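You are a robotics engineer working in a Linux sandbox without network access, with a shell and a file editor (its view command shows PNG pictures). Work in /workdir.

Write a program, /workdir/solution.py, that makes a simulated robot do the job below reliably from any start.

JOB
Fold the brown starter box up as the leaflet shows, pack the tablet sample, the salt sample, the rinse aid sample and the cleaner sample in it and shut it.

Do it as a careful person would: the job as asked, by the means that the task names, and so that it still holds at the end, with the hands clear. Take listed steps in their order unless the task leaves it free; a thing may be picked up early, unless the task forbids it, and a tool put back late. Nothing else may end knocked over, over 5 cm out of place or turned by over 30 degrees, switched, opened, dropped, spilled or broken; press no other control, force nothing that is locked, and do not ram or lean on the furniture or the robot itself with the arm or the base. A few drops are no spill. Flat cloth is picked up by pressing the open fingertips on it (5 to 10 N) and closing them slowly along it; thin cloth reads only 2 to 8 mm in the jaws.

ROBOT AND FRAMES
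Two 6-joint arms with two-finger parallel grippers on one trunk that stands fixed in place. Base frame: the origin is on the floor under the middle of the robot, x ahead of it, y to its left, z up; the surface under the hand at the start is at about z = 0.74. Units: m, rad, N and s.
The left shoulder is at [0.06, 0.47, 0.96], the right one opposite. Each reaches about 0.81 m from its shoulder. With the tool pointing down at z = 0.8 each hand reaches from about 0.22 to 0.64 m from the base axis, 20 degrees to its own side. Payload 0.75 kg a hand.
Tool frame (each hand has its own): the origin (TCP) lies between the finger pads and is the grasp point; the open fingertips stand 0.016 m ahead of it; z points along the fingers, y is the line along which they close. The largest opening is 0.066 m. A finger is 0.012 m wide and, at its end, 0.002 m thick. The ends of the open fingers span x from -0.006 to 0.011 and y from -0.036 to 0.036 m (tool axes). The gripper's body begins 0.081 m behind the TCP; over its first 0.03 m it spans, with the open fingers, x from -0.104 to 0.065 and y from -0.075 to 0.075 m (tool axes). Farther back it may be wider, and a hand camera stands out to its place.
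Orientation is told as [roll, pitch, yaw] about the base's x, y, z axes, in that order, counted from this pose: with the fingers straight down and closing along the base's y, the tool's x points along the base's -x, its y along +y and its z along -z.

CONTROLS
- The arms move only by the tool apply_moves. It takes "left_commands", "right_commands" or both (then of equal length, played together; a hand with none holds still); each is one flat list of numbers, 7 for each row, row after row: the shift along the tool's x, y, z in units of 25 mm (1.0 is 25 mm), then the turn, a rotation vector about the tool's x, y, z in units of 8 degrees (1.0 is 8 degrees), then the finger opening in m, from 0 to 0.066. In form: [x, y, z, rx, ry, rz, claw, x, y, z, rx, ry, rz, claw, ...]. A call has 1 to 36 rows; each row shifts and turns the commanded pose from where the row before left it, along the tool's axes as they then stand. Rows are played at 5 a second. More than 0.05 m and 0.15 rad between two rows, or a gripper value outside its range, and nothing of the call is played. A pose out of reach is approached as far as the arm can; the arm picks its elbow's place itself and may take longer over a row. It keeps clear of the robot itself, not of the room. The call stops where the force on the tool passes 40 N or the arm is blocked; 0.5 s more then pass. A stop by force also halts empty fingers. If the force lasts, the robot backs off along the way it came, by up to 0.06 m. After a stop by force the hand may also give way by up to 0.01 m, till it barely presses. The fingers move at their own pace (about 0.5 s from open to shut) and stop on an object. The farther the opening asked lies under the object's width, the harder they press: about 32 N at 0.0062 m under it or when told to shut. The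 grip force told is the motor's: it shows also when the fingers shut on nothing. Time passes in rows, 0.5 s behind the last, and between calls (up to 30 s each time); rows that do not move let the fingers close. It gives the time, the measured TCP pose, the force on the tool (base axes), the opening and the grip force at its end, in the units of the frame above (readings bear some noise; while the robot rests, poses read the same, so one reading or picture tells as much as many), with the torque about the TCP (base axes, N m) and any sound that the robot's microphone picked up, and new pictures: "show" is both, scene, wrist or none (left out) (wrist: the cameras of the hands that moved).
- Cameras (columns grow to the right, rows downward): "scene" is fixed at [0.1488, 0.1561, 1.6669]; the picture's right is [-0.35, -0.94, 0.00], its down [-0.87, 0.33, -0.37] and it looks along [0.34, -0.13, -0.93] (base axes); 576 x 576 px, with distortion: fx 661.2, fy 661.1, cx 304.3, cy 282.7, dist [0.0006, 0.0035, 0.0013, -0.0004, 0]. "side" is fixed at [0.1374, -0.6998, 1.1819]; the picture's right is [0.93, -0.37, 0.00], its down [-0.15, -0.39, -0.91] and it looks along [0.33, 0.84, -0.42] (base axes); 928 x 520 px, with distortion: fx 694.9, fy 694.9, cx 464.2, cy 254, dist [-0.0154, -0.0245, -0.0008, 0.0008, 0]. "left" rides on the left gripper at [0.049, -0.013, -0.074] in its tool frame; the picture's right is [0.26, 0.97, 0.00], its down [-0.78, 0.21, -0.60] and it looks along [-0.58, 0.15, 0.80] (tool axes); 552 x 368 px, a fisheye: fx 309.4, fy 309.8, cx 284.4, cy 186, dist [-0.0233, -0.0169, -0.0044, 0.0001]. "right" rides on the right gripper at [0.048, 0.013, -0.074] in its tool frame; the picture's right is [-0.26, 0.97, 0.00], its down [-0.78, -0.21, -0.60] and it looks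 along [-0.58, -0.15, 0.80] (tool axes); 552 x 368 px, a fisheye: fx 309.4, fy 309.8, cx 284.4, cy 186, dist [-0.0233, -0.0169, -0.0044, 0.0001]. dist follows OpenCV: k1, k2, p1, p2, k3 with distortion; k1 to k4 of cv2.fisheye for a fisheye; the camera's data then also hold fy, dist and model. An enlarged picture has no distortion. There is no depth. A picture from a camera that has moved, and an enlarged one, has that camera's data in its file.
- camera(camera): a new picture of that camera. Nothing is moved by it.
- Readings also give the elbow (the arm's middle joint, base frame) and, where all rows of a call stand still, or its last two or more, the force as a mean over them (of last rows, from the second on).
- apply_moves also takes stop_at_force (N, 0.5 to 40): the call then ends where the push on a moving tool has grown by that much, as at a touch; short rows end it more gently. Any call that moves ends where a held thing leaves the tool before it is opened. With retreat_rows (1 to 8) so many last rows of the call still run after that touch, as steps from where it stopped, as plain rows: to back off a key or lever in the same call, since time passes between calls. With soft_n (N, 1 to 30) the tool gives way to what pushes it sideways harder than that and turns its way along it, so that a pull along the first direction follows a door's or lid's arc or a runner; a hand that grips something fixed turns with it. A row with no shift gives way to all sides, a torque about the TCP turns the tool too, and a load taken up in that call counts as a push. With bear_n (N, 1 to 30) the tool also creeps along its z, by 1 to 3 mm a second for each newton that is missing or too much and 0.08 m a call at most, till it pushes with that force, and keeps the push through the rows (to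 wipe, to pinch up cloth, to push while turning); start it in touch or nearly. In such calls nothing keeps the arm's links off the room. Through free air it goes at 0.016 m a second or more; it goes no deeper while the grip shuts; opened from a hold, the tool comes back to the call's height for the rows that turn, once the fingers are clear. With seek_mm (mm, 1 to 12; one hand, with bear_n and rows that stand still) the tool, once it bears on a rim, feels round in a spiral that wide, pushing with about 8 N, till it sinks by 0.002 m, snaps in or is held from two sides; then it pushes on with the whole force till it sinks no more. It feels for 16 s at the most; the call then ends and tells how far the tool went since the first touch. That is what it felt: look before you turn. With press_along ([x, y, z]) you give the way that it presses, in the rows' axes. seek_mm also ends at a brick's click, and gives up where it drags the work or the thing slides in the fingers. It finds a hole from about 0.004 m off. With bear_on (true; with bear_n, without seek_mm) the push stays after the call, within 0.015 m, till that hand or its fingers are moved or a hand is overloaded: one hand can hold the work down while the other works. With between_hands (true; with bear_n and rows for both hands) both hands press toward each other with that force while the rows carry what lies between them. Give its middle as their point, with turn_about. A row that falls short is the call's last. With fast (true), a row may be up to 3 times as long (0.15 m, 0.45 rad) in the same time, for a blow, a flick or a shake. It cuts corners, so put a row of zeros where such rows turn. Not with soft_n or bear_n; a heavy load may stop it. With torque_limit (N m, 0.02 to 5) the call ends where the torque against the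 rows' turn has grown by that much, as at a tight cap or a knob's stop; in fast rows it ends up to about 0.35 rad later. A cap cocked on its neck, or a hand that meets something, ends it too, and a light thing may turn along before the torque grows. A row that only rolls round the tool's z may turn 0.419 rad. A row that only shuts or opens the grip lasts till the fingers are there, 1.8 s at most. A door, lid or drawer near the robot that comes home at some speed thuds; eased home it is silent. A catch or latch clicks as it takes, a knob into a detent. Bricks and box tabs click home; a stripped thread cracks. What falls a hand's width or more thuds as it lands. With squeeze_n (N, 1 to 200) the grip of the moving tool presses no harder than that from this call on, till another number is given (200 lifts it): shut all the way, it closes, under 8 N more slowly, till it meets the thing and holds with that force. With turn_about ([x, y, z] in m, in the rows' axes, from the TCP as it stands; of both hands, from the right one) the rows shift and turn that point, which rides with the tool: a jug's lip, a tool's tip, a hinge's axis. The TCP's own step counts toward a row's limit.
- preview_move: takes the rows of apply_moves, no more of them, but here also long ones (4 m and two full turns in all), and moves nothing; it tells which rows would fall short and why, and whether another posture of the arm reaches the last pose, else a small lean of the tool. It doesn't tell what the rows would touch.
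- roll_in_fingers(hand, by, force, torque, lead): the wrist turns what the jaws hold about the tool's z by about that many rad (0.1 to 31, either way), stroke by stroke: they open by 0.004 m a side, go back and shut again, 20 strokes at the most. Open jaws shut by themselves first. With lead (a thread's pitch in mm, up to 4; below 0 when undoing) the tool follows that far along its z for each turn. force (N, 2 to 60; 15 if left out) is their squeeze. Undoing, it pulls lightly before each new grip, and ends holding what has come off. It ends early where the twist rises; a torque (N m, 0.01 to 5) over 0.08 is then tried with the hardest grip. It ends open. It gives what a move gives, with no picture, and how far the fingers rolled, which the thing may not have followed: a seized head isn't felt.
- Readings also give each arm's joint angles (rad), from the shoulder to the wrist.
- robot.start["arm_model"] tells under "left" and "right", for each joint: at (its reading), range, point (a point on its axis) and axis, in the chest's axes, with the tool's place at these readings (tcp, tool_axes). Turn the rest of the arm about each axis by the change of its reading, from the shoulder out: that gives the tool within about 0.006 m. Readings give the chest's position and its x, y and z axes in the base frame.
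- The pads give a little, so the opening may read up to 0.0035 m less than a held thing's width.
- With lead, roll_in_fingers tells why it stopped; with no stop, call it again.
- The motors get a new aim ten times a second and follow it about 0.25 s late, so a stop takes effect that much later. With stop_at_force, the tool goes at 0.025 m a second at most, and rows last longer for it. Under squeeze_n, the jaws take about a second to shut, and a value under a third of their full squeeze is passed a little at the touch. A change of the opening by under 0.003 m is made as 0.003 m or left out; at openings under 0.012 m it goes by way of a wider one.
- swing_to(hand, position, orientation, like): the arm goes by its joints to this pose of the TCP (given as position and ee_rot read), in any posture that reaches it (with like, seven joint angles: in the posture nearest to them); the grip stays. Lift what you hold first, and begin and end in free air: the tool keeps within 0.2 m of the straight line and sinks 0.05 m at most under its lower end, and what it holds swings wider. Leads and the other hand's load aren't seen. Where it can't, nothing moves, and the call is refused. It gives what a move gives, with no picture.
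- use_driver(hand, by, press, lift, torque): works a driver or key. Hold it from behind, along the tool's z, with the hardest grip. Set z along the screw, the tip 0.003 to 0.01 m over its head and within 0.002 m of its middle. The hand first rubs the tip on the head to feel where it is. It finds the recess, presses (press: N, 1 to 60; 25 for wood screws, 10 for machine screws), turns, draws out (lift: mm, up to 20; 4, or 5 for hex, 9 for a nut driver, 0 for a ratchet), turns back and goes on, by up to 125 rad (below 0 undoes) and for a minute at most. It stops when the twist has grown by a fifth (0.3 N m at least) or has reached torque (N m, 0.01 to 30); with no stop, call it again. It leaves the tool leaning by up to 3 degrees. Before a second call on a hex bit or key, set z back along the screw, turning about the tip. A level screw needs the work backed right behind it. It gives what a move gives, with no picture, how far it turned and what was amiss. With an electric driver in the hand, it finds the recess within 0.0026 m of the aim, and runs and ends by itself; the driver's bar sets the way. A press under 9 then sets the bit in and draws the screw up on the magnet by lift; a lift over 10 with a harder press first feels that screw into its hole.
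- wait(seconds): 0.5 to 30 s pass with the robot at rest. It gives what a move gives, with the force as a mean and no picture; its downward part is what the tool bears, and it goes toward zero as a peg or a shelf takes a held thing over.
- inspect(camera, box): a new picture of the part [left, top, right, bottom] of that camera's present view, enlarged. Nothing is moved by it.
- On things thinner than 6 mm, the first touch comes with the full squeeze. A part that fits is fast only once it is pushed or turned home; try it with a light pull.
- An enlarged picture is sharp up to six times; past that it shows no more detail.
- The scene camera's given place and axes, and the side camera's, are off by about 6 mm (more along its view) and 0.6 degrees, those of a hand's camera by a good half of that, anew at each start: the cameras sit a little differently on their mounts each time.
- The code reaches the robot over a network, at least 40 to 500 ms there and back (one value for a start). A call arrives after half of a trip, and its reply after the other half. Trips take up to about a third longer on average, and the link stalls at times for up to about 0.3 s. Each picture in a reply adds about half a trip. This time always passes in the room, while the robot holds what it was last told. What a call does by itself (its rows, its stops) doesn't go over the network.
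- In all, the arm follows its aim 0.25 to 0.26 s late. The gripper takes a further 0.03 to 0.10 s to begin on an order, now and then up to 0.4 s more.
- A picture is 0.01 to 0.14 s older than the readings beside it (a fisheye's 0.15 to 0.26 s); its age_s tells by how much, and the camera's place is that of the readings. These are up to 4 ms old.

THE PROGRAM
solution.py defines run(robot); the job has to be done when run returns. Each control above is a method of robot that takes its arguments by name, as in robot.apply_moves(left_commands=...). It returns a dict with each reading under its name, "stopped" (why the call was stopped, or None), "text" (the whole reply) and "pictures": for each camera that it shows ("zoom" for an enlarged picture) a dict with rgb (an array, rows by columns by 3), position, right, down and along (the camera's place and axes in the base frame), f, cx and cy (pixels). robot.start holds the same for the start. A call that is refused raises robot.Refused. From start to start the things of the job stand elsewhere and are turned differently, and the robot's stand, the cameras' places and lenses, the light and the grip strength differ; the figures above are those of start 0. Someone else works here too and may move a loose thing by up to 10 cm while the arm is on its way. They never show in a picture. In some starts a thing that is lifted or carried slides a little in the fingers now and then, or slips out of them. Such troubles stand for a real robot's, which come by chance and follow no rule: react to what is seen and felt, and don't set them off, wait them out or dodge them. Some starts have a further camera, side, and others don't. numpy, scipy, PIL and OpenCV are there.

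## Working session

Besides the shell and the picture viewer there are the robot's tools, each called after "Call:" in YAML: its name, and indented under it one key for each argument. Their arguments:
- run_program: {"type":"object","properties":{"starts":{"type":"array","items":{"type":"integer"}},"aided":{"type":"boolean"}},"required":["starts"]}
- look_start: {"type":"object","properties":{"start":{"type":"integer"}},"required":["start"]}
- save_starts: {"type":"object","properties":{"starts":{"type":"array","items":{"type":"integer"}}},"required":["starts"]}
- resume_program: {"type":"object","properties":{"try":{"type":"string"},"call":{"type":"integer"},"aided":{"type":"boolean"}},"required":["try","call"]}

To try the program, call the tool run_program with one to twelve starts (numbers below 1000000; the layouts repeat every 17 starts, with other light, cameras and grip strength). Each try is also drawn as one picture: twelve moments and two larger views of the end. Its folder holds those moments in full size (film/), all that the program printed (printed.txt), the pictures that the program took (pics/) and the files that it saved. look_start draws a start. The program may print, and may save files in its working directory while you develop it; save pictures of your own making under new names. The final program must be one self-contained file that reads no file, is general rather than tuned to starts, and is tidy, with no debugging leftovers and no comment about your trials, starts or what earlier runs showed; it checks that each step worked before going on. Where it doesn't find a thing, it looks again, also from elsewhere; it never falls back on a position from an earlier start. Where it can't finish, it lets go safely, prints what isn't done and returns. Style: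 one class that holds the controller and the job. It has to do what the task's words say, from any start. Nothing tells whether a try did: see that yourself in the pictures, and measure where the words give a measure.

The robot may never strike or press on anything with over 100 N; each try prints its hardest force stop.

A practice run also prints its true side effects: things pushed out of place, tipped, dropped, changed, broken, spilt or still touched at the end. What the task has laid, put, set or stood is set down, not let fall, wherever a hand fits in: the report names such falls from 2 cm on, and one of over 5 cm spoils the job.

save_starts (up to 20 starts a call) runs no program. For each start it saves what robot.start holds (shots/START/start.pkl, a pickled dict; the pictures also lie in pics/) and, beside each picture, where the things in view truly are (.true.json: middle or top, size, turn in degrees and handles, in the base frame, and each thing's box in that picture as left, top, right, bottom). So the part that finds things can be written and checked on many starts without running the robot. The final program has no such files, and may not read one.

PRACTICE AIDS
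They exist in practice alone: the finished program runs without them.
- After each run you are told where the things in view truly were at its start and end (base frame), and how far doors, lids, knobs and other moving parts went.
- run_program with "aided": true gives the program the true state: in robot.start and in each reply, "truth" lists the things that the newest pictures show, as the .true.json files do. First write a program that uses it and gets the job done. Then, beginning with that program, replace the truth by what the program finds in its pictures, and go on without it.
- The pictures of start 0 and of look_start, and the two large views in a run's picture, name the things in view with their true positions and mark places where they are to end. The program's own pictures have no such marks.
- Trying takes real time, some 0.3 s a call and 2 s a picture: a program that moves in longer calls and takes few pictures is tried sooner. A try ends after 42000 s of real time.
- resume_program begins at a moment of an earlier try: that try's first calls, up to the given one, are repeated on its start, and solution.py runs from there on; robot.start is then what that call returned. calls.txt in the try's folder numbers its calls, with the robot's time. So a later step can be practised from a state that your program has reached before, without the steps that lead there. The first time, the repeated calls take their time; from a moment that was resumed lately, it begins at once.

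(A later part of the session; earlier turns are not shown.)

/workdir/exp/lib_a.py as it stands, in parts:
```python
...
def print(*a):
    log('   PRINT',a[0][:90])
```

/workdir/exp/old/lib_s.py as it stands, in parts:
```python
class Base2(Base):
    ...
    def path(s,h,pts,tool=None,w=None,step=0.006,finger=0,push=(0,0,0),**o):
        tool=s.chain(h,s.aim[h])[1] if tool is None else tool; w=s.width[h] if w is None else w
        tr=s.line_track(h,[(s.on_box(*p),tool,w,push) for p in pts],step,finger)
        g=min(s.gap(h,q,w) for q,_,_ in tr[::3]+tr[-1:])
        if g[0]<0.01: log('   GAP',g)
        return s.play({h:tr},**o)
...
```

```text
packing the tablet sample: there is no room to take the tablet sample
packing the tablet sample: there is no room to take the tablet sample
packing the tablet sample: there is no room to take the tablet sample
packing the tablet sample: there is no room to take the tablet sample
packing the tablet sample: there is no room to take the tablet sample
packing the tablet sample: there is no room to take the tablet sample
Gave up at packing the rinse aid sample and packing the tablet sample. Not done: packing the samples, shutting the box.

start 1012: the program ran to its end; ended at 2612 s after 1347 calls; force stops 6, the hardest at 62 N; side effects: none; picture: runs/118_start1012/film.png
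truly, at the start (base frame, m): brown starter box middle [0.445, 0.059, 0.741], turned 27.0 degrees; tablet sample middle [0.657, 0.218, 0.749], turned 3.0 degrees; brown starter box inside top [0.444, 0.061, 0.743], turned 27.0 degrees; salt sample middle [0.657, 0.123, 0.749], turned 34.0 degrees; rinse aid sample middle [0.592, -0.12, 0.749], turned -135.0 degrees; cleaner sample middle [0.677, -0.156, 0.749], turned -76.0 degrees; brown starter box left lid wing middle [0.268, 0.179, 0.741], turned to 0.0 degrees (shut 90.0, open 0.0); brown starter box lid middle [0.362, 0.223, 0.741], turned to -0.0 degrees (shut 90.0, open 0.0); brown starter box left back ear middle [0.301, 0.092, 0.741], turned to 0.0 degrees (shut 90.0, open 0.0); brown starter box back wall middle [0.402, 0.144, 0.741], turned to -0.0 degrees (shut 90.0, open 0.0); brown starter box lid flap middle [0.325, 0.299, 0.741], turned to 0.0 degrees (shut 90.0, open 0.0); brown starter box left side middle [0.343, 0.008, 0.741], turned to 0.0 degrees (shut 90.0, open 0.0); brown starter box right lid wing middle [0.454, 0.272, 0.741], turned to 0.0 degrees (shut 90.0, open 0.0); brass hose adapter middle [0.408, 0.362, 0.759], turned -90.0 degrees; brown starter box right back ear middle [0.504, 0.194, 0.741], turned to 0.0 degrees (shut 90.0, open 0.0); brown starter box right side middle [0.547, 0.111, 0.741], turned to 0.0 degrees (shut 90.0, open 0.0)
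truly, at the end (base frame, m): brown starter box middle [0.392, -0.073, 0.741], turned 6.0 degrees; tablet sample middle [0.362, -0.092, 0.752], turned -85.0 degrees; brown starter box inside top [0.392, -0.071, 0.743], turned 6.0 degrees; salt sample middle [0.418, -0.085, 0.752], turned -84.0 degrees; rinse aid sample middle [0.356, -0.038, 0.752], turned 5.0 degrees; cleaner sample middle [0.415, -0.033, 0.752], turned -175.0 degrees; yellow strainer middle [0.398, 0.425, 0.75], turned -90.0 degrees; brass hose adapter middle [0.408, 0.362, 0.759], turned -90.0 degrees; green flow restrictor middle [0.403, 0.48, 0.746], turned -90.0 degrees; bamboo tray middle [0.473, -0.413, 0.751], turned -90.0 degrees; orange coil middle [0.496, 0.461, 0.755], turned -95.0 degrees; blue coil middle [0.496, 0.379, 0.755], turned -83.0 degrees; brown starter box lid flap middle [0.373, 0.123, 0.867], turned to 61.9 degrees (shut 90.0, open 0.0); inlet valve body middle [0.502, 0.59, 0.765], turned -90.0 degrees; brown starter box left front ear middle [0.336, -0.147, 0.765], turned to 89.6 degrees (shut 90.0, open 0.0); brown starter box wall top middle [0.399, -0.141, 0.787], turned to 79.7 degrees (shut 90.0, open 0.0)
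truly, parts that move: brown starter box left lid wing turns from 90 (shut) to 0 (open) degrees: 0 at the start, 0 to 157.3 on the way, 91.3 at the end; brown starter box lid turns from 90 (shut) to 0 (open) degrees: -0 at the start, -0.8 to 76.9 on the way, 38.5 at the end; brown starter box left back ear turns from 90 (shut) to 0 (open) degrees: 0 at the start, -65.6 to 138.3 on the way, 81.3 at the end; brown starter box back wall turns from 90 (shut) to 0 (open) degrees: -0 at the start, -1.6 to 36.8 on the way, 10.4 at the end; brown starter box lid flap turns from 90 (shut) to 0 (open) degrees: 0 at the start, 0 to 107.6 on the way, 61.9 at the end; brown starter box left side turns from 90 (shut) to 0 (open) degrees: 0 at the start, 0 to 156.7 on the way, 88.6 at the end; brown starter box right lid wing turns from 90 (shut) to 0 (open) degrees: 0 at the start, 0 to 171.4 on the way, 102.1 at the end; brown starter box right back ear turns from 90 (shut) to 0 (open) degrees: 0 at the start, -67.6 to 139.9 on the way, 81.8 at the end
packing the rinse aid sample: stopped in row 11 (right hand): the held thing left the tool
shutting the lid: stopped in row 3 (left hand): the force on the tool passed its limit at 50 N (the readings are from after the stop)
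shutting the lid: stopped in row 4 (left hand): the force on the tool passed its limit at 60 N (the readings are from after the stop)
shutting the lid: stopped in row 4 (left hand): the force on the tool passed its limit at 57 N (the readings are from after the stop)
shutting the lid: stopped in row 4 (left hand): the force on the tool passed its limit at 60 N (the readings are from after the stop)
shutting the lid: stopped in row 4 (left hand): the force on the tool passed its limit at 58 N (the readings are from after the stop)
shutting the lid: stopped in row 4 (left hand): the force on the tool passed its limit at 62 N (the readings are from after the stop)
Gave up at shutting the lid. Not done: shutting the box.
```

View /workdir/runs/118_start1011/film.png

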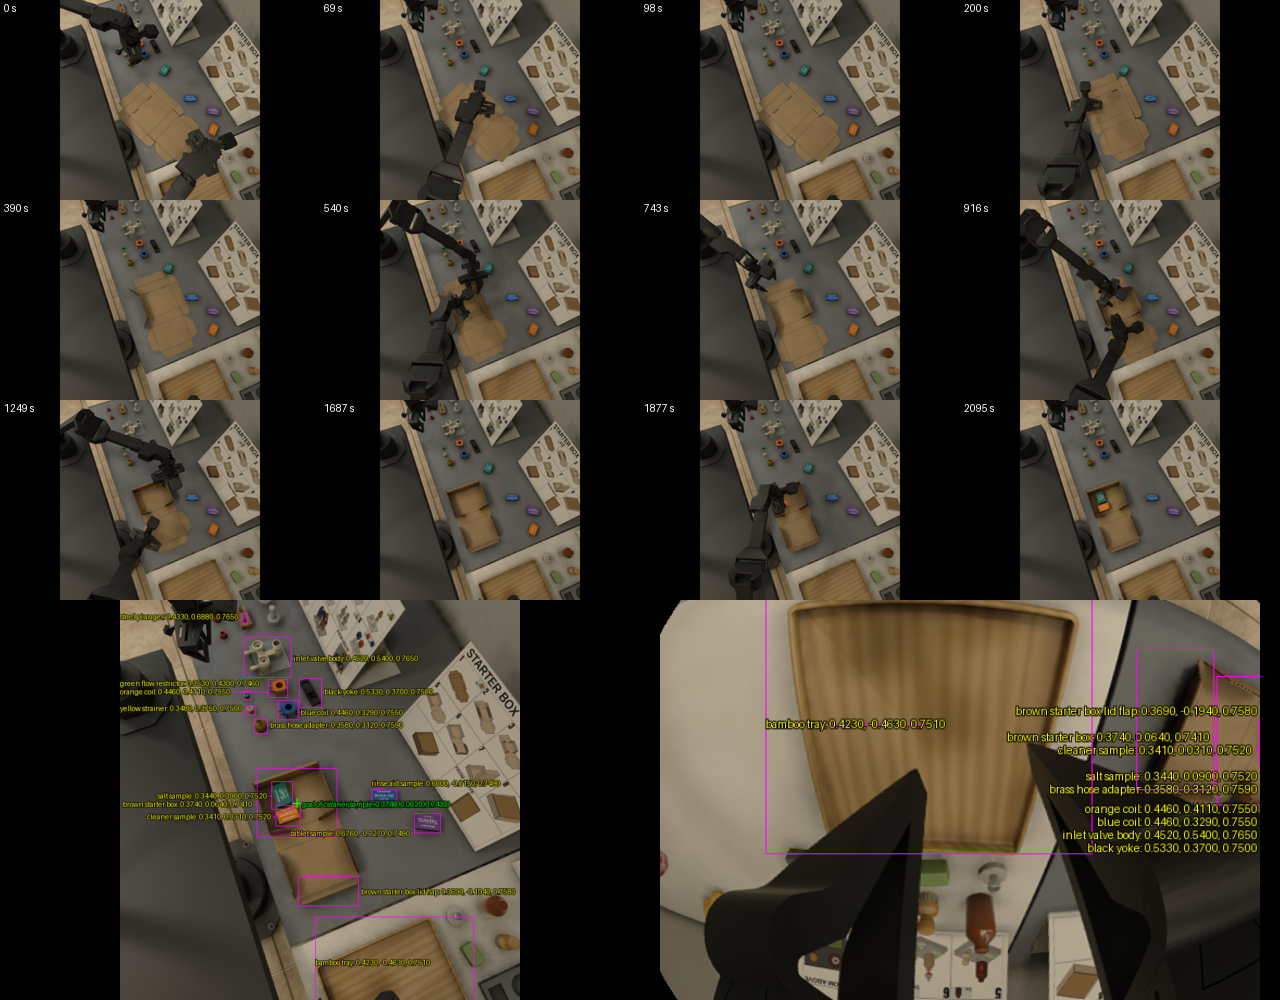

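View /workdir/runs/118_start1012/film.png

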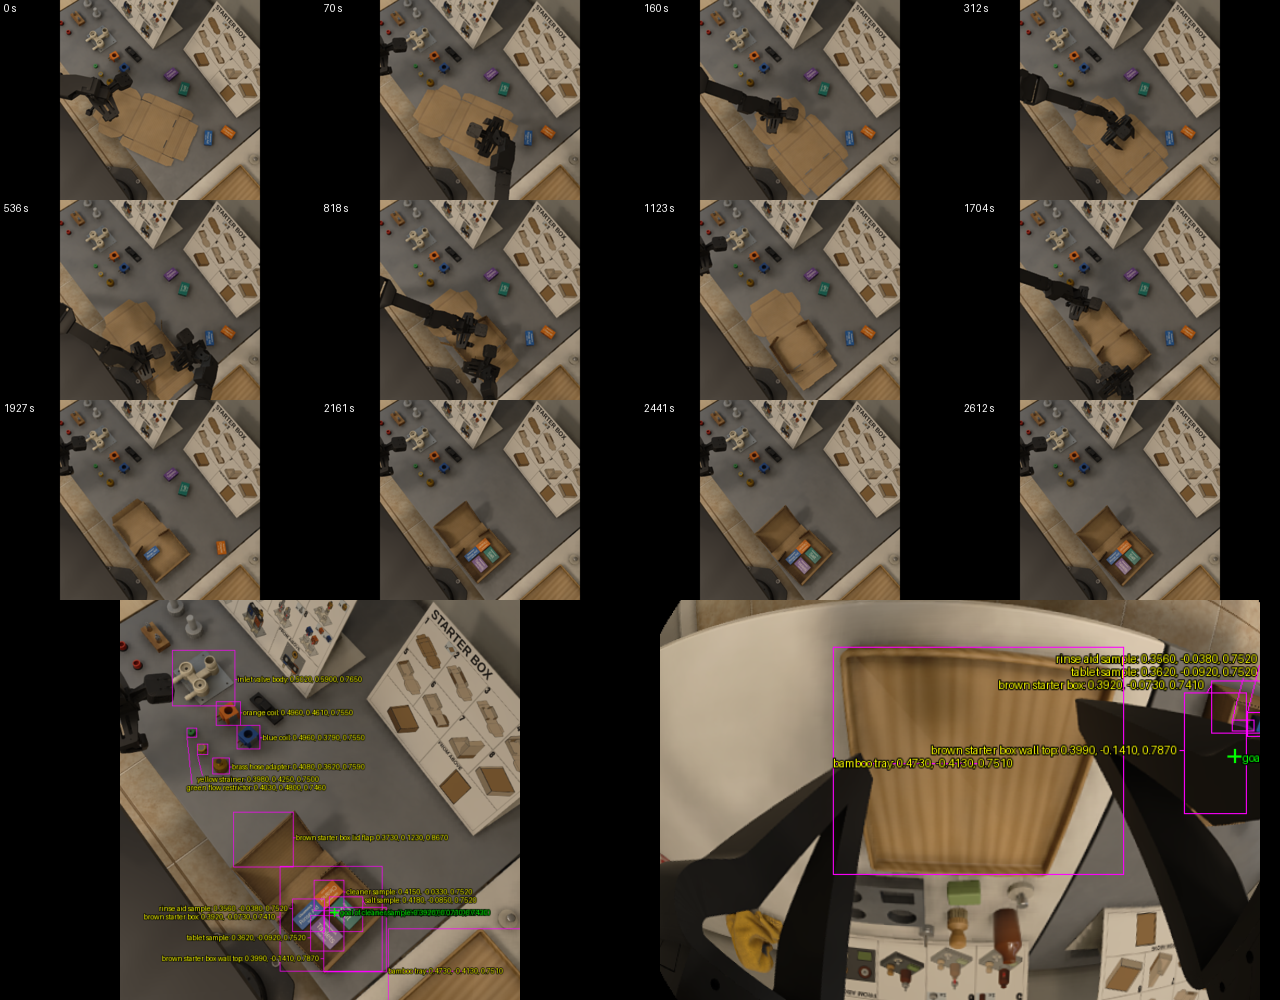

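```bash
cd /workdir; ls runs/118_start1011 runs/118_start1011/pics | wc -l; ls runs/118_start1011; tail -5 runs/118_start1011/calls.txt; ls runs/118_start1011/pics | tail -90 | grep png | tr '\n' ' '; echo; ls runs/118_start1012/pics | tail -130 | grep png | tr '\n' ' '; cat dev/devlib.py
```

```text
349
calls.txt
film
film.png
pics
printed.txt
solution.py
1126 2089.0 s apply_moves
1127 2092.0 s apply_moves
1128 2093.9 s swing_to
1129 2094.2 s inspect
1130 2094.9 s inspect
540_right.png 561_zoom.png 581_zoom.png 585_left.png 591_right.png 618_zoom.png 622_left.png 628_right.png 671_zoom.png 675_left.png 682_right.png 705_zoom.png 732_zoom.png 736_left.png 742_right.png 767_zoom.png 770_left.png 776_right.png 799_zoom.png 829_zoom.png 833_left.png 839_right.png 867_zoom.png 871_left.png 877_right.png 905_zoom.png 909_left.png 915_right.png 941_zoom.png 944_left.png 950_right.png 953_zoom.png 954_zoom.png 955_zoom.png 956_zoom.png 957_scene.png 961_right.png 966_zoom.png 967_zoom.png 975_right.png 980_zoom.png 981_zoom.png 987_right.png 995_zoom.png 996_zoom.png 
1406_zoom.png 1410_left.png 1415_right.png 149_zoom.png 153_left.png 160_right.png 187_zoom.png 191_left.png 198_right.png 231_zoom.png 234_left.png 241_right.png 264_zoom.png 295_zoom.png 299_left.png 306_right.png 335_zoom.png 338_left.png 344_right.png 367_zoom.png 391_zoom.png 394_left.png 401_right.png 426_zoom.png 430_left.png 436_right.png 456_zoom.png 482_zoom.png 485_left.png 491_right.png 513_zoom.png 539_zoom.png 543_left.png 549_right.png 570_zoom.png 593_zoom.png 597_left.png 604_right.png 630_zoom.png 634_left.png 640_right.png 663_zoom.png 666_left.png 672_right.png 716_zoom.png 720_left.png 726_right.png 748_zoom.png 778_zoom.png 782_left.png 788_right.png 815_zoom.png 819_left.png 824_right.png 847_zoom.png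 873_zoom.png 877_left.png 883_right.png 911_zoom.png 915_left.png 920_right.png 939_zoom.png 966_zoom.png 970_left.png 976_right.png 
import pickle, builtins, time
np.set_printoptions(precision=2,suppress=True,linewidth=200)
_LOG=open('log.txt','w') if not globals().get('OFFLINE') else None
def log(*a): builtins.print(*a,file=_LOG,flush=True)
TN={'front wall':'front','wall top':'top','inner wall':'inner','back wall':'back','lid':'lid','lid flap':'flap'}
for _s,_m in(('right','+'),('left','-')): TN.update({_s+' side':'side'+_m,_s+' front ear':'ear'+_m,_s+' back ear':'rear'+_m,_s+' lid wing':'wing'+_m})
class Spy:
    def __init__(s,r,n=0): s.r=r; s.n=n; s.start=r.start; s.Refused=r.Refused; s.T={}; s.fresh={}; s.recent=set(); s.note(r.start)
    def look_near(s,j): pass
    def note(s,r):
        t=r.get('truth') or []
        if isinstance(t,dict): t=t['things']
        s.fresh={}
        for x in t:
            n=x['name'].replace('brown starter box ',''); s.fresh[TN.get(n,n.replace('brown starter ',''))]=x
        s.T.update(s.fresh); s.recent|=set(s.fresh)
    def __getattr__(s,k):
        def f(**a):
            r=getattr(s.r,k)(**a); s.n+=1
            if r.get('pictures'): s.note(r)
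            if r.get('stopped'): log('   STOP call',s.n,r['stopped'][:75])
            for l in r.get('text','').split('\n'):
                if any(w in l for w in('sound','heard','click','short','microphone','reach')): log('   TEXT call',s.n,l.replace('approached as far as the arm can','')[:130])
            return r
        return f
KEEP=('estimate','sent','aim','heading','trim','push','width','mount','scene_camera')
class Dev(StarterBoxJob):
    def __init__(s,robot,state=None):
        s.shots=0; s.views=[]
        if state is None: super().__init__(Spy(robot))
        else:
            st=pickle.loads(state); s.__dict__.update(st); s.robot=Spy(robot,st['_n']); s.robot.T={**st.get('_T',{}),**s.robot.T}; s.rims=s.card_rims(); s.slabs=s.card_slabs(); s.grids=s.panel_grids()
            s.scene_camera['rgb']=np.zeros((576,576,3),np.uint8)
    def checkpoint(s,name):
        st={k:v for k,v in s.__dict__.items() if k not in('robot','edges','rims','slabs','grids','views','shots','checks')}; st['_n']=s.robot.n; st['_T']=s.robot.T
        st['scene_camera']={k:v for k,v in s.scene_camera.items() if k!='rgb'}; st['reply']={k:v for k,v in s.reply.items() if k not in('pictures','arm_model','truth')}
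        open(f'ck_{name}.pkl','wb').write(pickle.dumps(st))
    def as_view(s,camera,picture):
        v=super().as_view(camera,picture); s.views.append(dict({k:x for k,x in v.items() if k not in('brown','light','dark','hidden')},T=dict(s.robot.T),fresh=list(s.robot.fresh),est=s.estimate.copy(),n=s.robot.n)); return v
    def dump(s): pickle.dump(dict(views=s.views,mount=s.mount,scene_camera=s.scene_camera,estimate=s.estimate,checks=getattr(s,'checks',[])),open('views.pkl','wb'))
    def rep(s,h,f=0,tag=''):
        q=s.joints(h); p=s.in_box(s.tip(h,f)); a=s.in_box(s.tip(h,f,s.aim[h],s.width[h]))
        log('t%.0f c%d'%(s.reply['time'],s.robot.n),tag,h,'aim',a.round(1),'tip',p.round(1),'dq',np.degrees(q-s.aim[h]).round(1),'F',s.reply[h+'_contact_force'],'w',s.reply[h+'_width'])
    def truth(s,P=None,size=0.36,tag=''):
        v=s.look('scene',s.on_box(0,0,0) if P is None else P,size); t=s.robot.fresh
        log('   TRUE',tag,{k:x['now'] for k,x in t.items() if 'now' in x and abs(x['now'])>0.5},[t['box'][k] for k in('centre','yaw','tilt')] if 'box' in t else ''); return v
    def adopt(s):
        T=s.robot.T; b=T['box']; yaw=b['yaw']*DEG
        if not hasattr(s,'gauge'): s.gauge=(s.estimate[SLOTS['box']][:2]-b['centre'][:2]) if not getattr(s,'ops',0) else np.array([.003,.001])
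        s.estimate[SLOTS['box']]=[*(s.gauge+b['centre'][:2]),yaw]
        for k in FOLDS:
            if k in s.robot.recent: s.estimate[SLOTS[k]]=T[k]['now']*DEG
    def side(s,P,size):
        c=s.sidecam; d=np.array(P)-c['position']; z=d@c['along']
        u=c['cx']+c['f']*(d@c['right'])/z; v=c['cy']+c['f']*(d@c['down'])/z
        H,W=520,928; hh=size/2*c['f']/z; hw=hh*W/H
        u=np.clip(u,hw,W-hw); v=np.clip(v,hh,H-hh)
        return s.robot.inspect(camera='side',box=[int(u-hw),int(v-hh),int(u+hw),int(v+hh)])
    def overlay(s,view,matches=(),scale=1,arms=False,wire=False):
        im=cv2.resize(np.ascontiguousarray(view['rgb'][:,:,::-1]),None,fx=scale,fy=scale,interpolation=cv2.INTER_CUBIC)
        px=lambda q:(int((q[0]+.5)*scale),int((q[1]+.5)*scale))
        if arms:
            m=cv2.resize(s.hidden_by_arms(view),None,fx=scale,fy=scale)>0.5; cs,_=cv2.findContours(m.astype(np.uint8),cv2.RETR_LIST,cv2.CHAIN_APPROX_NONE); cv2.drawContours(im,cs,-1,(255,255,0),1)
        if wire:
            for n,(sh,ax) in s.panel_frames().items():
                c=np.array(PANELS[n][3],float); c=np.vstack([np.linspace(a,b,6) for a,b in zip(c,np.roll(c,-1,0))]); P=sh+np.c_[c,c[:,0]*0]*MM@ax.T
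                cv2.polylines(im,[np.array([px(q) for q in s.project(view,P)])],True,(255,255,255),1)
        for m in matches:
            if m['view'] is view:
                for q,g,f in zip(m['targets'],m['good'],m['found']): cv2.circle(im,px(q),1,(0,255,0) if g else (0,0,255) if f else (255,0,0),-1)
        return im
def devrun(robot,cls,state=None):
    d=cls(robot,state)
    if state is None and 'side' in robot.start['pictures']: d.sidecam={k:v for k,v in robot.start['pictures']['side'].items() if k!='rgb'}
    try: d.main()
    except Exception:
        import traceback; log(traceback.format_exc()[-500:] if not isinstance(__import__('sys').exc_info()[1],Unfinished) else 'UNFINISHED'); builtins.print('EXC')
    finally: d.dump()
```

```bash
cd /workdir && cat > dev/sheet.py <<'EOF'
"""sheet.py run lo hi [kinds] [cols] [size]: contact sheet of a run's pictures"""
import sys,glob,os,cv2,numpy as np
run,lo,hi=sys.argv[1],int(sys.argv[2]),int(sys.argv[3]); kinds=sys.argv[4].split(',') if len(sys.argv)>4 else None
cols=int(sys.argv[5]) if len(sys.argv)>5 else 4; S=int(sys.argv[6]) if len(sys.argv)>6 else 360
fs=sorted((int(os.path.basename(f).split('_')[0]),f) for f in glob.glob(f'runs/{run}/pics/*.png'))
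fs=[(n,f) for n,f in fs if lo<=n<=hi and (not kinds or f.split('_')[-1][:-4] in kinds)]
ims=[]
for n,f in fs:
    im=cv2.imread(f); s=S/im.shape[1]; im=cv2.resize(im,None,fx=s,fy=s,interpolation=cv2.INTER_AREA)
    im=np.clip(im.astype(float)*1.35,0,255).astype(np.uint8)
    cv2.putText(im,os.path.basename(f)[:-4],(4,14),0,0.45,(0,255,255),1); ims.append(im)
H=max(i.shape[0] for i in ims); ims=[np.pad(i,((0,H-i.shape[0]),(0,S-i.shape[1]),(0,0))) for i in ims]
while len(ims)%cols: ims.append(ims[0]*0)
cv2.imwrite('view/sheet.png',np.vstack([np.hstack(ims[k:k+cols]) for k in range(0,len(ims),cols)])); print(len(fs),[n for n,_ in fs])
EOF
python3 dev/sheet.py 118_start1011 955 1000 zoom,right 4 340; awk '$1>=905 && $1<=945' runs/118_start1011/calls.txt | tr '\n' ';'; cat runs/118_start1011/pics/961_right.json
```

```text
11 [955, 956, 961, 966, 967, 975, 980, 981, 987, 995, 996]
905 1715.7 s apply_moves;906 1716.7 s apply_moves;907 1717.6 s apply_moves;908 1718.7 s apply_moves;909 1719.9 s wait;910 1720.2 s camera;911 1722.0 s apply_moves;912 1728.6 s apply_moves;913 1731.5 s apply_moves;914 1733.7 s swing_to;915 1734.0 s inspect;916 1734.5 s inspect;917 1737.5 s apply_moves;918 1739.9 s swing_to;919 1741.7 s apply_moves;920 1742.7 s apply_moves;921 1744.0 s wait;922 1744.2 s camera;923 1745.9 s apply_moves;924 1746.8 s apply_moves;925 1747.8 s apply_moves;926 1748.8 s apply_moves;927 1755.3 s apply_moves;928 1758.3 s apply_moves;929 1760.4 s swing_to;930 1760.7 s inspect;931 1761.2 s inspect;932 1763.7 s apply_moves;933 1766.2 s swing_to;934 1768.0 s apply_moves;935 1769.0 s apply_moves;936 1770.2 s wait;937 1770.5 s camera;938 1772.3 s apply_moves;939 1779.1 s apply_moves;940 1782.1 s apply_moves;941 1784.2 s swing_to;942 1784.4 s inspect;943 1784.9 s inspect;944 1787.9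 s apply_moves;945 1790.3 s swing_to;{"position": [0.4791, -0.0248, 0.83], "right": [-0.0797, 0.9772, 0.1965], "down": [0.2128, -0.1758, 0.9611], "along": [0.9739, 0.1184, -0.194], "f": 309.4, "cx": 284.4, "cy": 186.0, "fy": 309.8, "dist": [-0.0233, -0.0169, -0.0044, 0.0001], "model": "fisheye", "age_s": 0.156}
```

View /workdir/view/sheet.png

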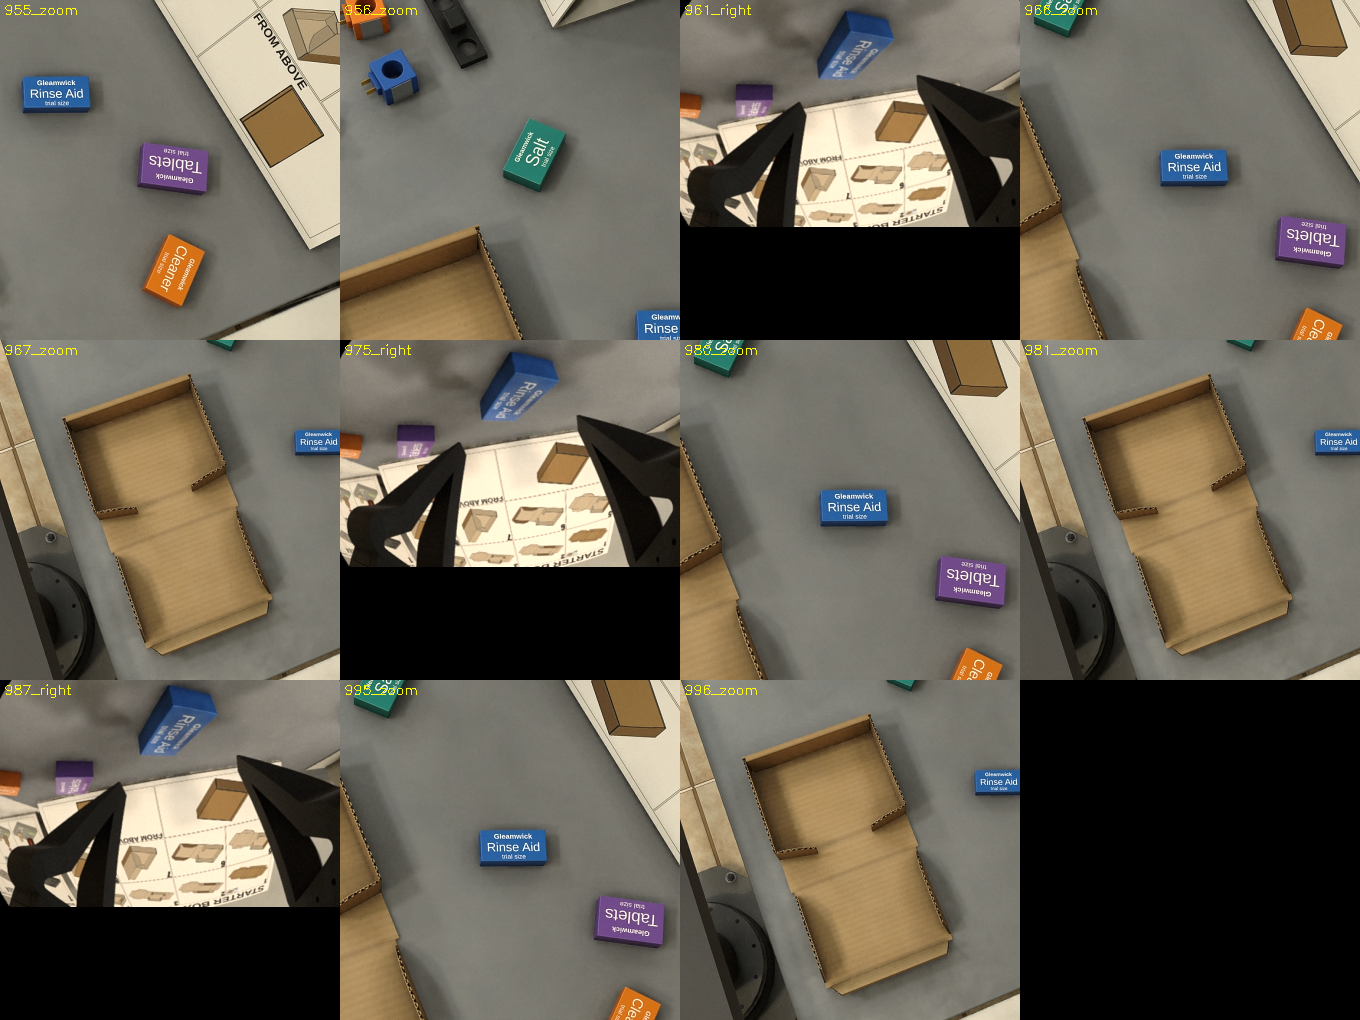

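```bash
cd /workdir && python3 dev/sheet.py 118_start1012 960 1260 zoom 6 250
```

```text
38 [966, 1002, 1014, 1015, 1016, 1017, 1035, 1036, 1056, 1057, 1070, 1071, 1089, 1090, 1108, 1109, 1123, 1124, 1144, 1145, 1146, 1147, 1148, 1149, 1179, 1180, 1181, 1182, 1195, 1196, 1197, 1198, 1226, 1239, 1240, 1241, 1242, 1260]
```

View /workdir/view/sheet.png

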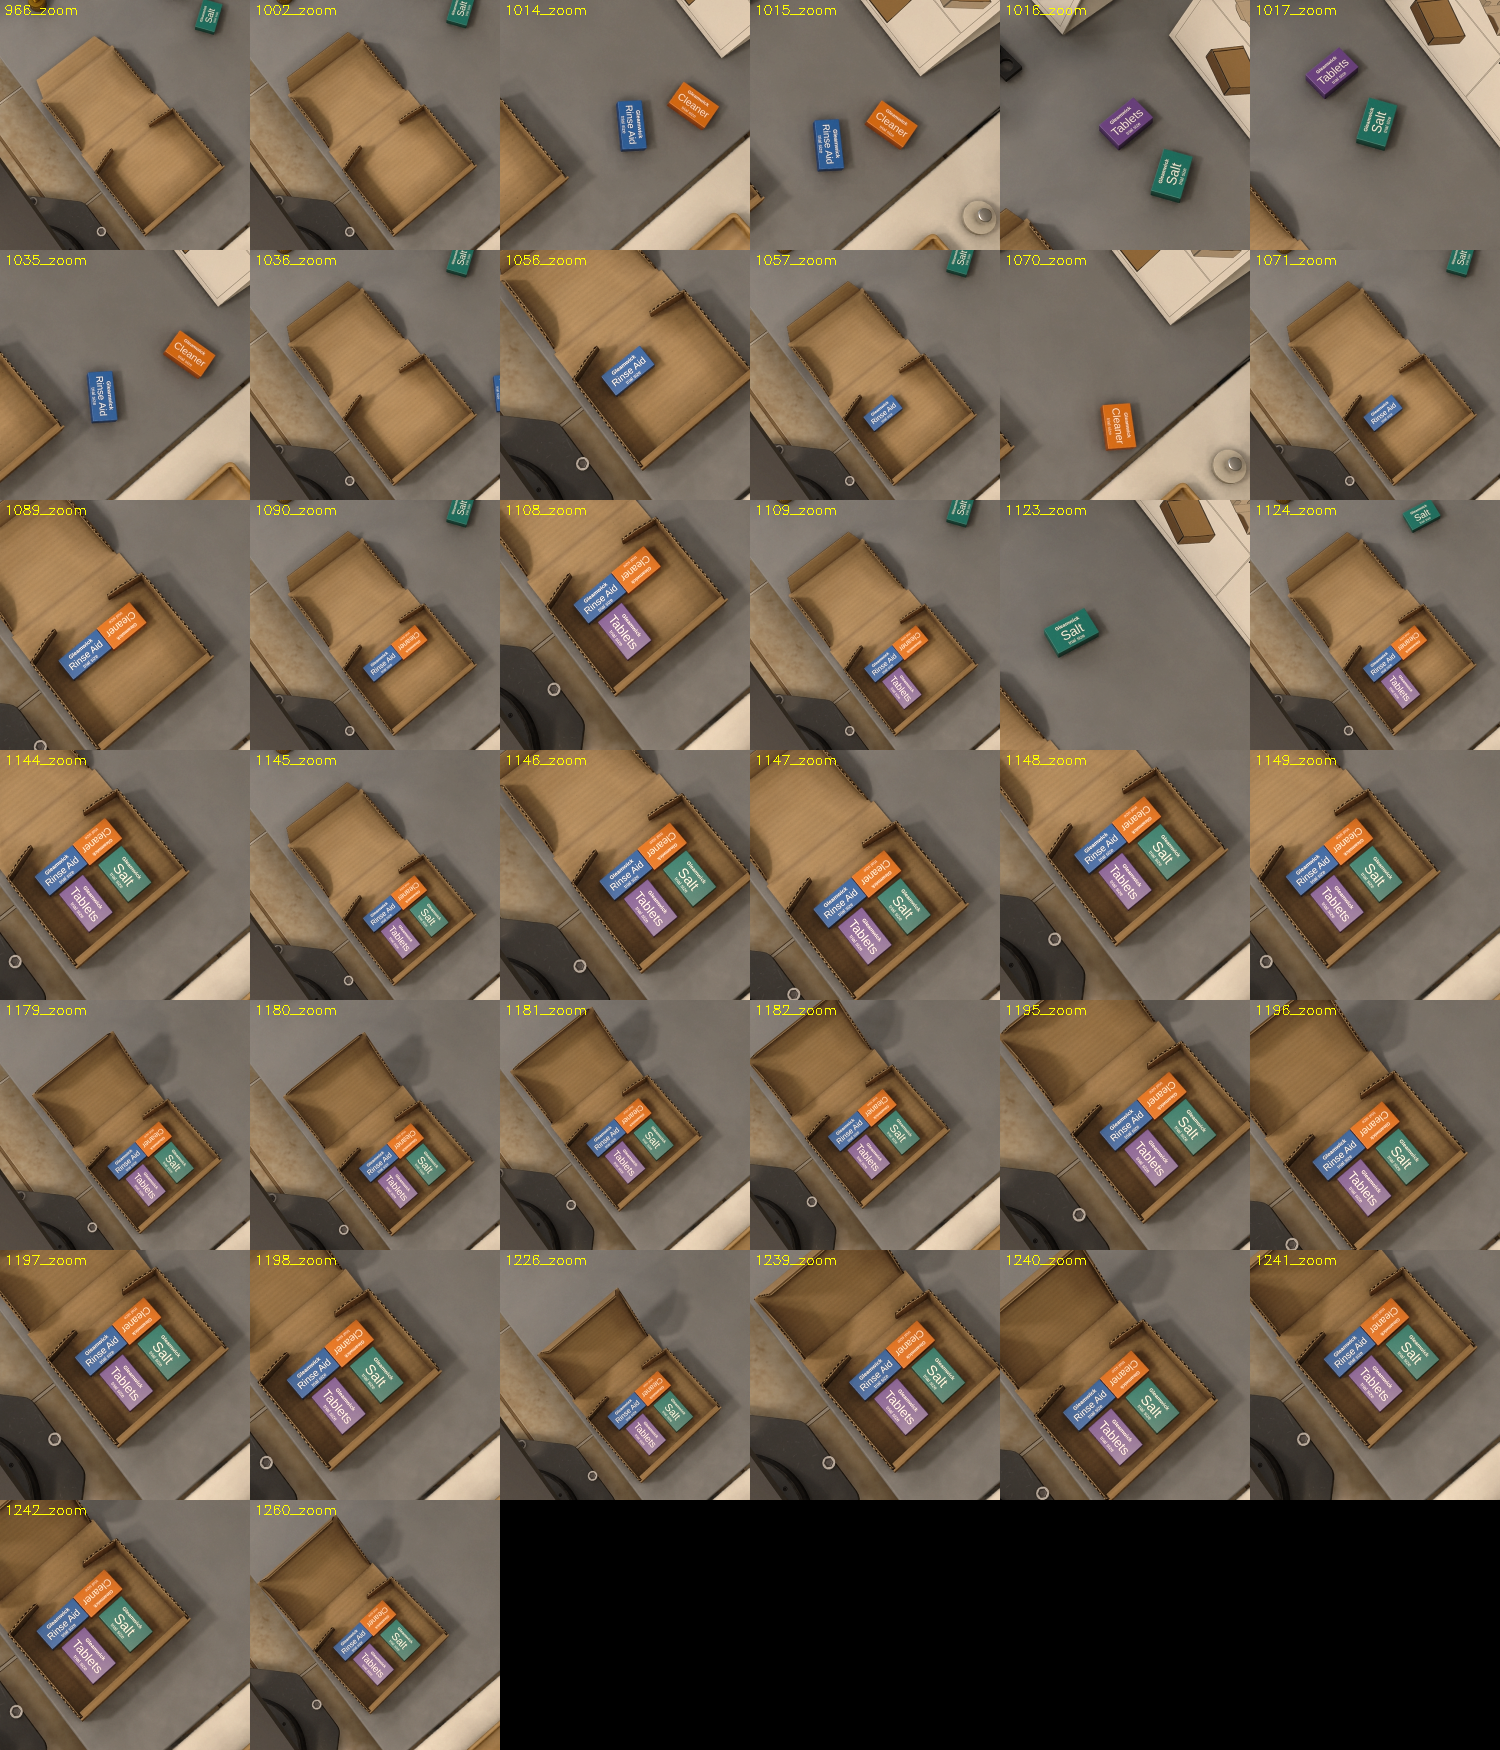

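```bash
cd /workdir && ls exp; cat exp/lib_*.py; cat dev/brief.py; grep -h "raise_back" runs/11[4-6]_*/log.txt | cut -c1-170
```

```text
a.py
all.py
b.py
c.py
f1.py
f10.py
f11.py
f2.py
f3.py
f4.py
f5.py
f6.py
f7.py
f8.py
f9.py
final_build.py
lib_a.py
old
p1.py
six.py
sl1.py
sl2.py
class Base(Dev):
    verbose=0; only=None; cracks=False; aided=True
    def __init__(s,*a): super().__init__(*a); s.sidecam=getattr(s,'sidecam',None); s.notes=[]; s.checks=[]; s.ops=getattr(s,'ops',0)
    def note_choice(s,hand,cost,finger,stops,poses,lacks):
        if s.verbose: log('  choice',hand,'cost %.0f'%cost,'lacks',lacks.round(0),'at',s.in_box(stops[0][0]).round(0),'z',(stops[0][1][:,2]@about_z(s.yaw())).round(2),'q',np.degrees(poses[0][0]).round(0))
        if (cost>15 or lacks.sum()>4) and cost<90: s.notes.append('%s%.0f%s'%(hand[0],cost,lacks.round().astype(int).tolist() if lacks.sum()>1 else ''))
    def peek(s,P=None,size=.2):
        s.look('scene',s.on_box(0,0,0) if P is None else P,size); f=s.robot.fresh
        return {k:round(x['now']) for k,x in f.items() if 'now' in x and abs(x['now'])>1.5 and (s.only is None or k in s.only)}
    def trace(s,hand,stops,finger=0,step=.005,most=5.0,extra=FREE):
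        for st in stops:
            extra=super().trace(hand,[st],finger,step,most,extra)
            if s.verbose>2: s.side(st[0],.2)
            if s.verbose: log('    ',s.in_box(st[0]).round(0),'lag',((st[0]-s.tip(hand,finger))@about_z(s.yaw())/MM).round(0),'x',(extra@about_z(s.yaw())).round(1),'w%.0f'%(s.reply[hand+'_width']*1e3),'F',np.round(s.reply[hand+'_contact_force']).astype(int),'q',np.degrees(s.aim[hand]).round().astype(int),s.peek(st[0]) if s.verbose>1 else '')
        if s.aided and s.doubtful: s.notes.append('held '+' '.join('%s%d'%kv for kv in s.peek(stops[-1][0]).items() if kv[0] in s.doubtful))
        return extra
    def note_step(s):
        if s.aided: s.notes.append('top '+' '.join('%s%d'%kv for kv in s.peek(None,.5).items() if abs(kv[1]-s.angle(kv[0]))>2.5))
    def note_clamp(s,h,t): s.notes.append('%d:%.0f'%(t,s.reply[h+'_width']*1e3))
    def note_seen(s,n,q,p): s.notes.append('seen %.2f %s'%(q,None if p is None else ((p-s.samples[n][0])*[1e3,1e3,57]).round().astype(int).tolist()))
    def note_fit(s): s.fitted=s.estimate.copy()
    def place_box(s,*a): s.placed=super().place_box(*a); return s.placed
    def fit_folds(s,views,names):
        a=super().fit_folds(views,names); est=s.estimate.copy(); before=s.expected; err=''
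        if 'box' in s.robot.T:
            s.adopt(); truth=s.estimate; s.estimate=est; e=est-truth; e[32]=wrap(e[32])
            err=' '.join('%s%+.0f'%(k,e[SLOTS[k]][0]/DEG) for k in names if abs(e[SLOTS[k]][0])>3.5*DEG)
            if np.abs(e[30:33]*[1e3,1e3,100]).max()>2: err+=' %s'%(e[30:33]*[1e3,1e3,57]).round().astype(int).tolist()
            if err: err='ERR '+err
        else: truth=est
        s.checks.append(dict(views=[i for i,v in enumerate(s.views) if any(v['rgb'] is w['rgb'] for w in views)],names=list(names),before=before,truth=truth,est=est,fresh=set(s.robot.recent),op=s.op,samples=dict(s.samples)))
        b=s.estimate[SLOTS['box']]; d=(b-before[SLOTS['box']]); d[2]=wrap(d[2]); far=np.abs(d*[1e3,1e3,100]).max()>4
        log('%2d c%d t%.0f %s'%(s.ops,s.robot.n,s.reply['time'],s.op),'|',' '.join(s.notes),'=>',' '.join('%s%.0f'%(k,s.angle(k)) for k in FOLDS if abs(s.estimate-s.last)[SLOTS[k]]>3*DEG),'@%.0f,%.0f,%.0f'%(b[0]*1e3,b[1]*1e3,b[2]/DEG) if s.op=='drag' or far else '','d%s'%(d*[1e3,1e3,57]).round().astype(int).tolist() if far and s.op!='drag' else '','a%.2f/%.2f'%(s.placed,a) if min(a,s.placed)<.75 else '',err)
        s.notes=[]; s.op=''
    def check(s):
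        s.robot.recent=set(); s.expected=s.estimate.copy(); super().check(); s.last=s.estimate.copy(); s.checkpoint(str(s.ops)); s.ops+=1
    def calibrate(s):
        super().calibrate(); s.last=s.estimate.copy(); s.op='cal'; s.aided='box' in s.robot.T; s.check()
def _tag(name):
    def f(s,*a,**k):
        s.op=' '.join([name]+[str(x) for x in a if isinstance(x,str) and x not in HANDS]); return getattr(StarterBoxJob,name)(s,*a,**k)
    setattr(Base,name,f)
for _n in('drag','pry','tilt_box','fold_over','fold_ear','roll_front','pack','pull_sample','raise_back','shut_lid','press_lid'): _tag(_n)
def print(*a):
    log('   PRINT',a[0][:90])
"""brief.py n: one short line per run"""
import sys,glob,re
for d in sorted(glob.glob('/workdir/runs/*'))[-int(sys.argv[1]):]:
    out=[]
    for l in open(d+'/log.txt'):
        m=re.match(r'\s*(\d+) c(\d+) t(\d+) (.*?) \|(.*)=>(.*)',l)
        if m:
            op=m[4].split(); n=op[0] if op else '-'; res=m[6].split('ERR')[0].split(); tgt=op[1] if len(op)>1 else ''
            short={'fold_over':'F','fold_ear':'E','tilt_box':'T','roll_front':'ROLL','drag':'d','pull_sample':'pull','pack':'P'}.get(n,n)
            if n in('fold_over','fold_ear','tilt_box'): r=tgt+''.join(x[len(tgt):] for x in res if x.startswith(tgt))
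            elif n in('pack','pull_sample'): r=tgt[:3]
            elif n in('drag','cal'): r=''
            else: r=','.join(x for x in res if x[0] not in '@d' and x[0].isalpha() and not x.startswith(('ear','rear','a0','ERR')) and not re.search('[a-z][+-]\\d+$',x[:0]))
            cost=' '.join(re.findall(r'\b[lr]\d\d+(?:\[[^\]]*\])?',m[5])).replace(' ','')
            out.append(f'{m[1]}{short}:{r}'.rstrip(':')+(f'({cost})' if cost else '')+(' ERR('+m[6].split('ERR ')[1].strip().replace(' ','')+')' if 'ERR' in m[6] else '')+''.join(' '+x for x in res if x[:2]=='a0'))
        elif 'STOP' in l: out.append('STOP'+('(left)' if 'left the' in l else ''))
        elif 'TEXT' in l:
            x='click' if 'click' in l else 'body' if 'body' in l else 'reach' if 'reach' in l else l.split(None,3)[3][:30].strip()
            if out[-1:]!=[x]: out.append(x)
        else: out.append(l.strip()[:110])
    print(d.split('/')[-1],' '.join(out))
38 c1216 t2088 raise_back | l20 held back72 lid5 held back48 lid9 => back30 lid4 side+94   a0.42/0.82 
36 c1121 t2076 raise_back | l22 held lid9 back66 held lid13 back44 => back27 lid13 flap61   a0.49/0.80 
35 c1120 t1868 raise_back | r21 held back72 held lid6 back48 => back30 flap70   a0.64/0.77 
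32 c1070 t1870 raise_back | l23 held lid2 held lid7 => back30   a0.70/0.80 
33 c1098 t2023 raise_back | l22 held lid5 held lid7 => back29    
35 c1055 t1954 raise_back | l24 held lid5 back71 held lid7 back48 => back30    
36 c1122 t1968 raise_back | l22 held lid4 held lid5 => back29    
34 c1078 t1864 raise_back | r21[0, 0, 1, 0] held back74 held back49 lid6 => back32 flap67   a0.73/0.80 
36 c1139 t1860 raise_back | l25 held lid3 back72 held lid7 back48 => back30 flap60    
32 c1034 t1775 raise_back | l23 held back71 lid5 held lid9 back48 => back29   a0.75/0.82 
36 c1148 t2130 raise_back | l26 held lid12 held lid16 => back28 lid13   a0.65/0.82 
34 c1059 t1740 raise_back | l25 held lid2 back73 held lid7 back49 => back30   a0.73/0.79 
36 c1189 t2059 raise_back | l26 held lid4 held lid7 => back28    
34 c1042 t1787 raise_back | r25 held lid13 back65 held lid12 back44 => back27 lid5 rear-81 wing-89   a0.49/0.84 
34 c1110 t1819 raise_back | l25 held lid6 back71 held lid8 => back28   a0.45/0.83 
33 c1059 t1892 raise_back | l26 held  held lid8 => back31   a0.72/0.79 
32 c1029 t1856 raise_back | l26 held lid12 held lid16 => back26 lid12 rear+78   a0.74/0.79 
```

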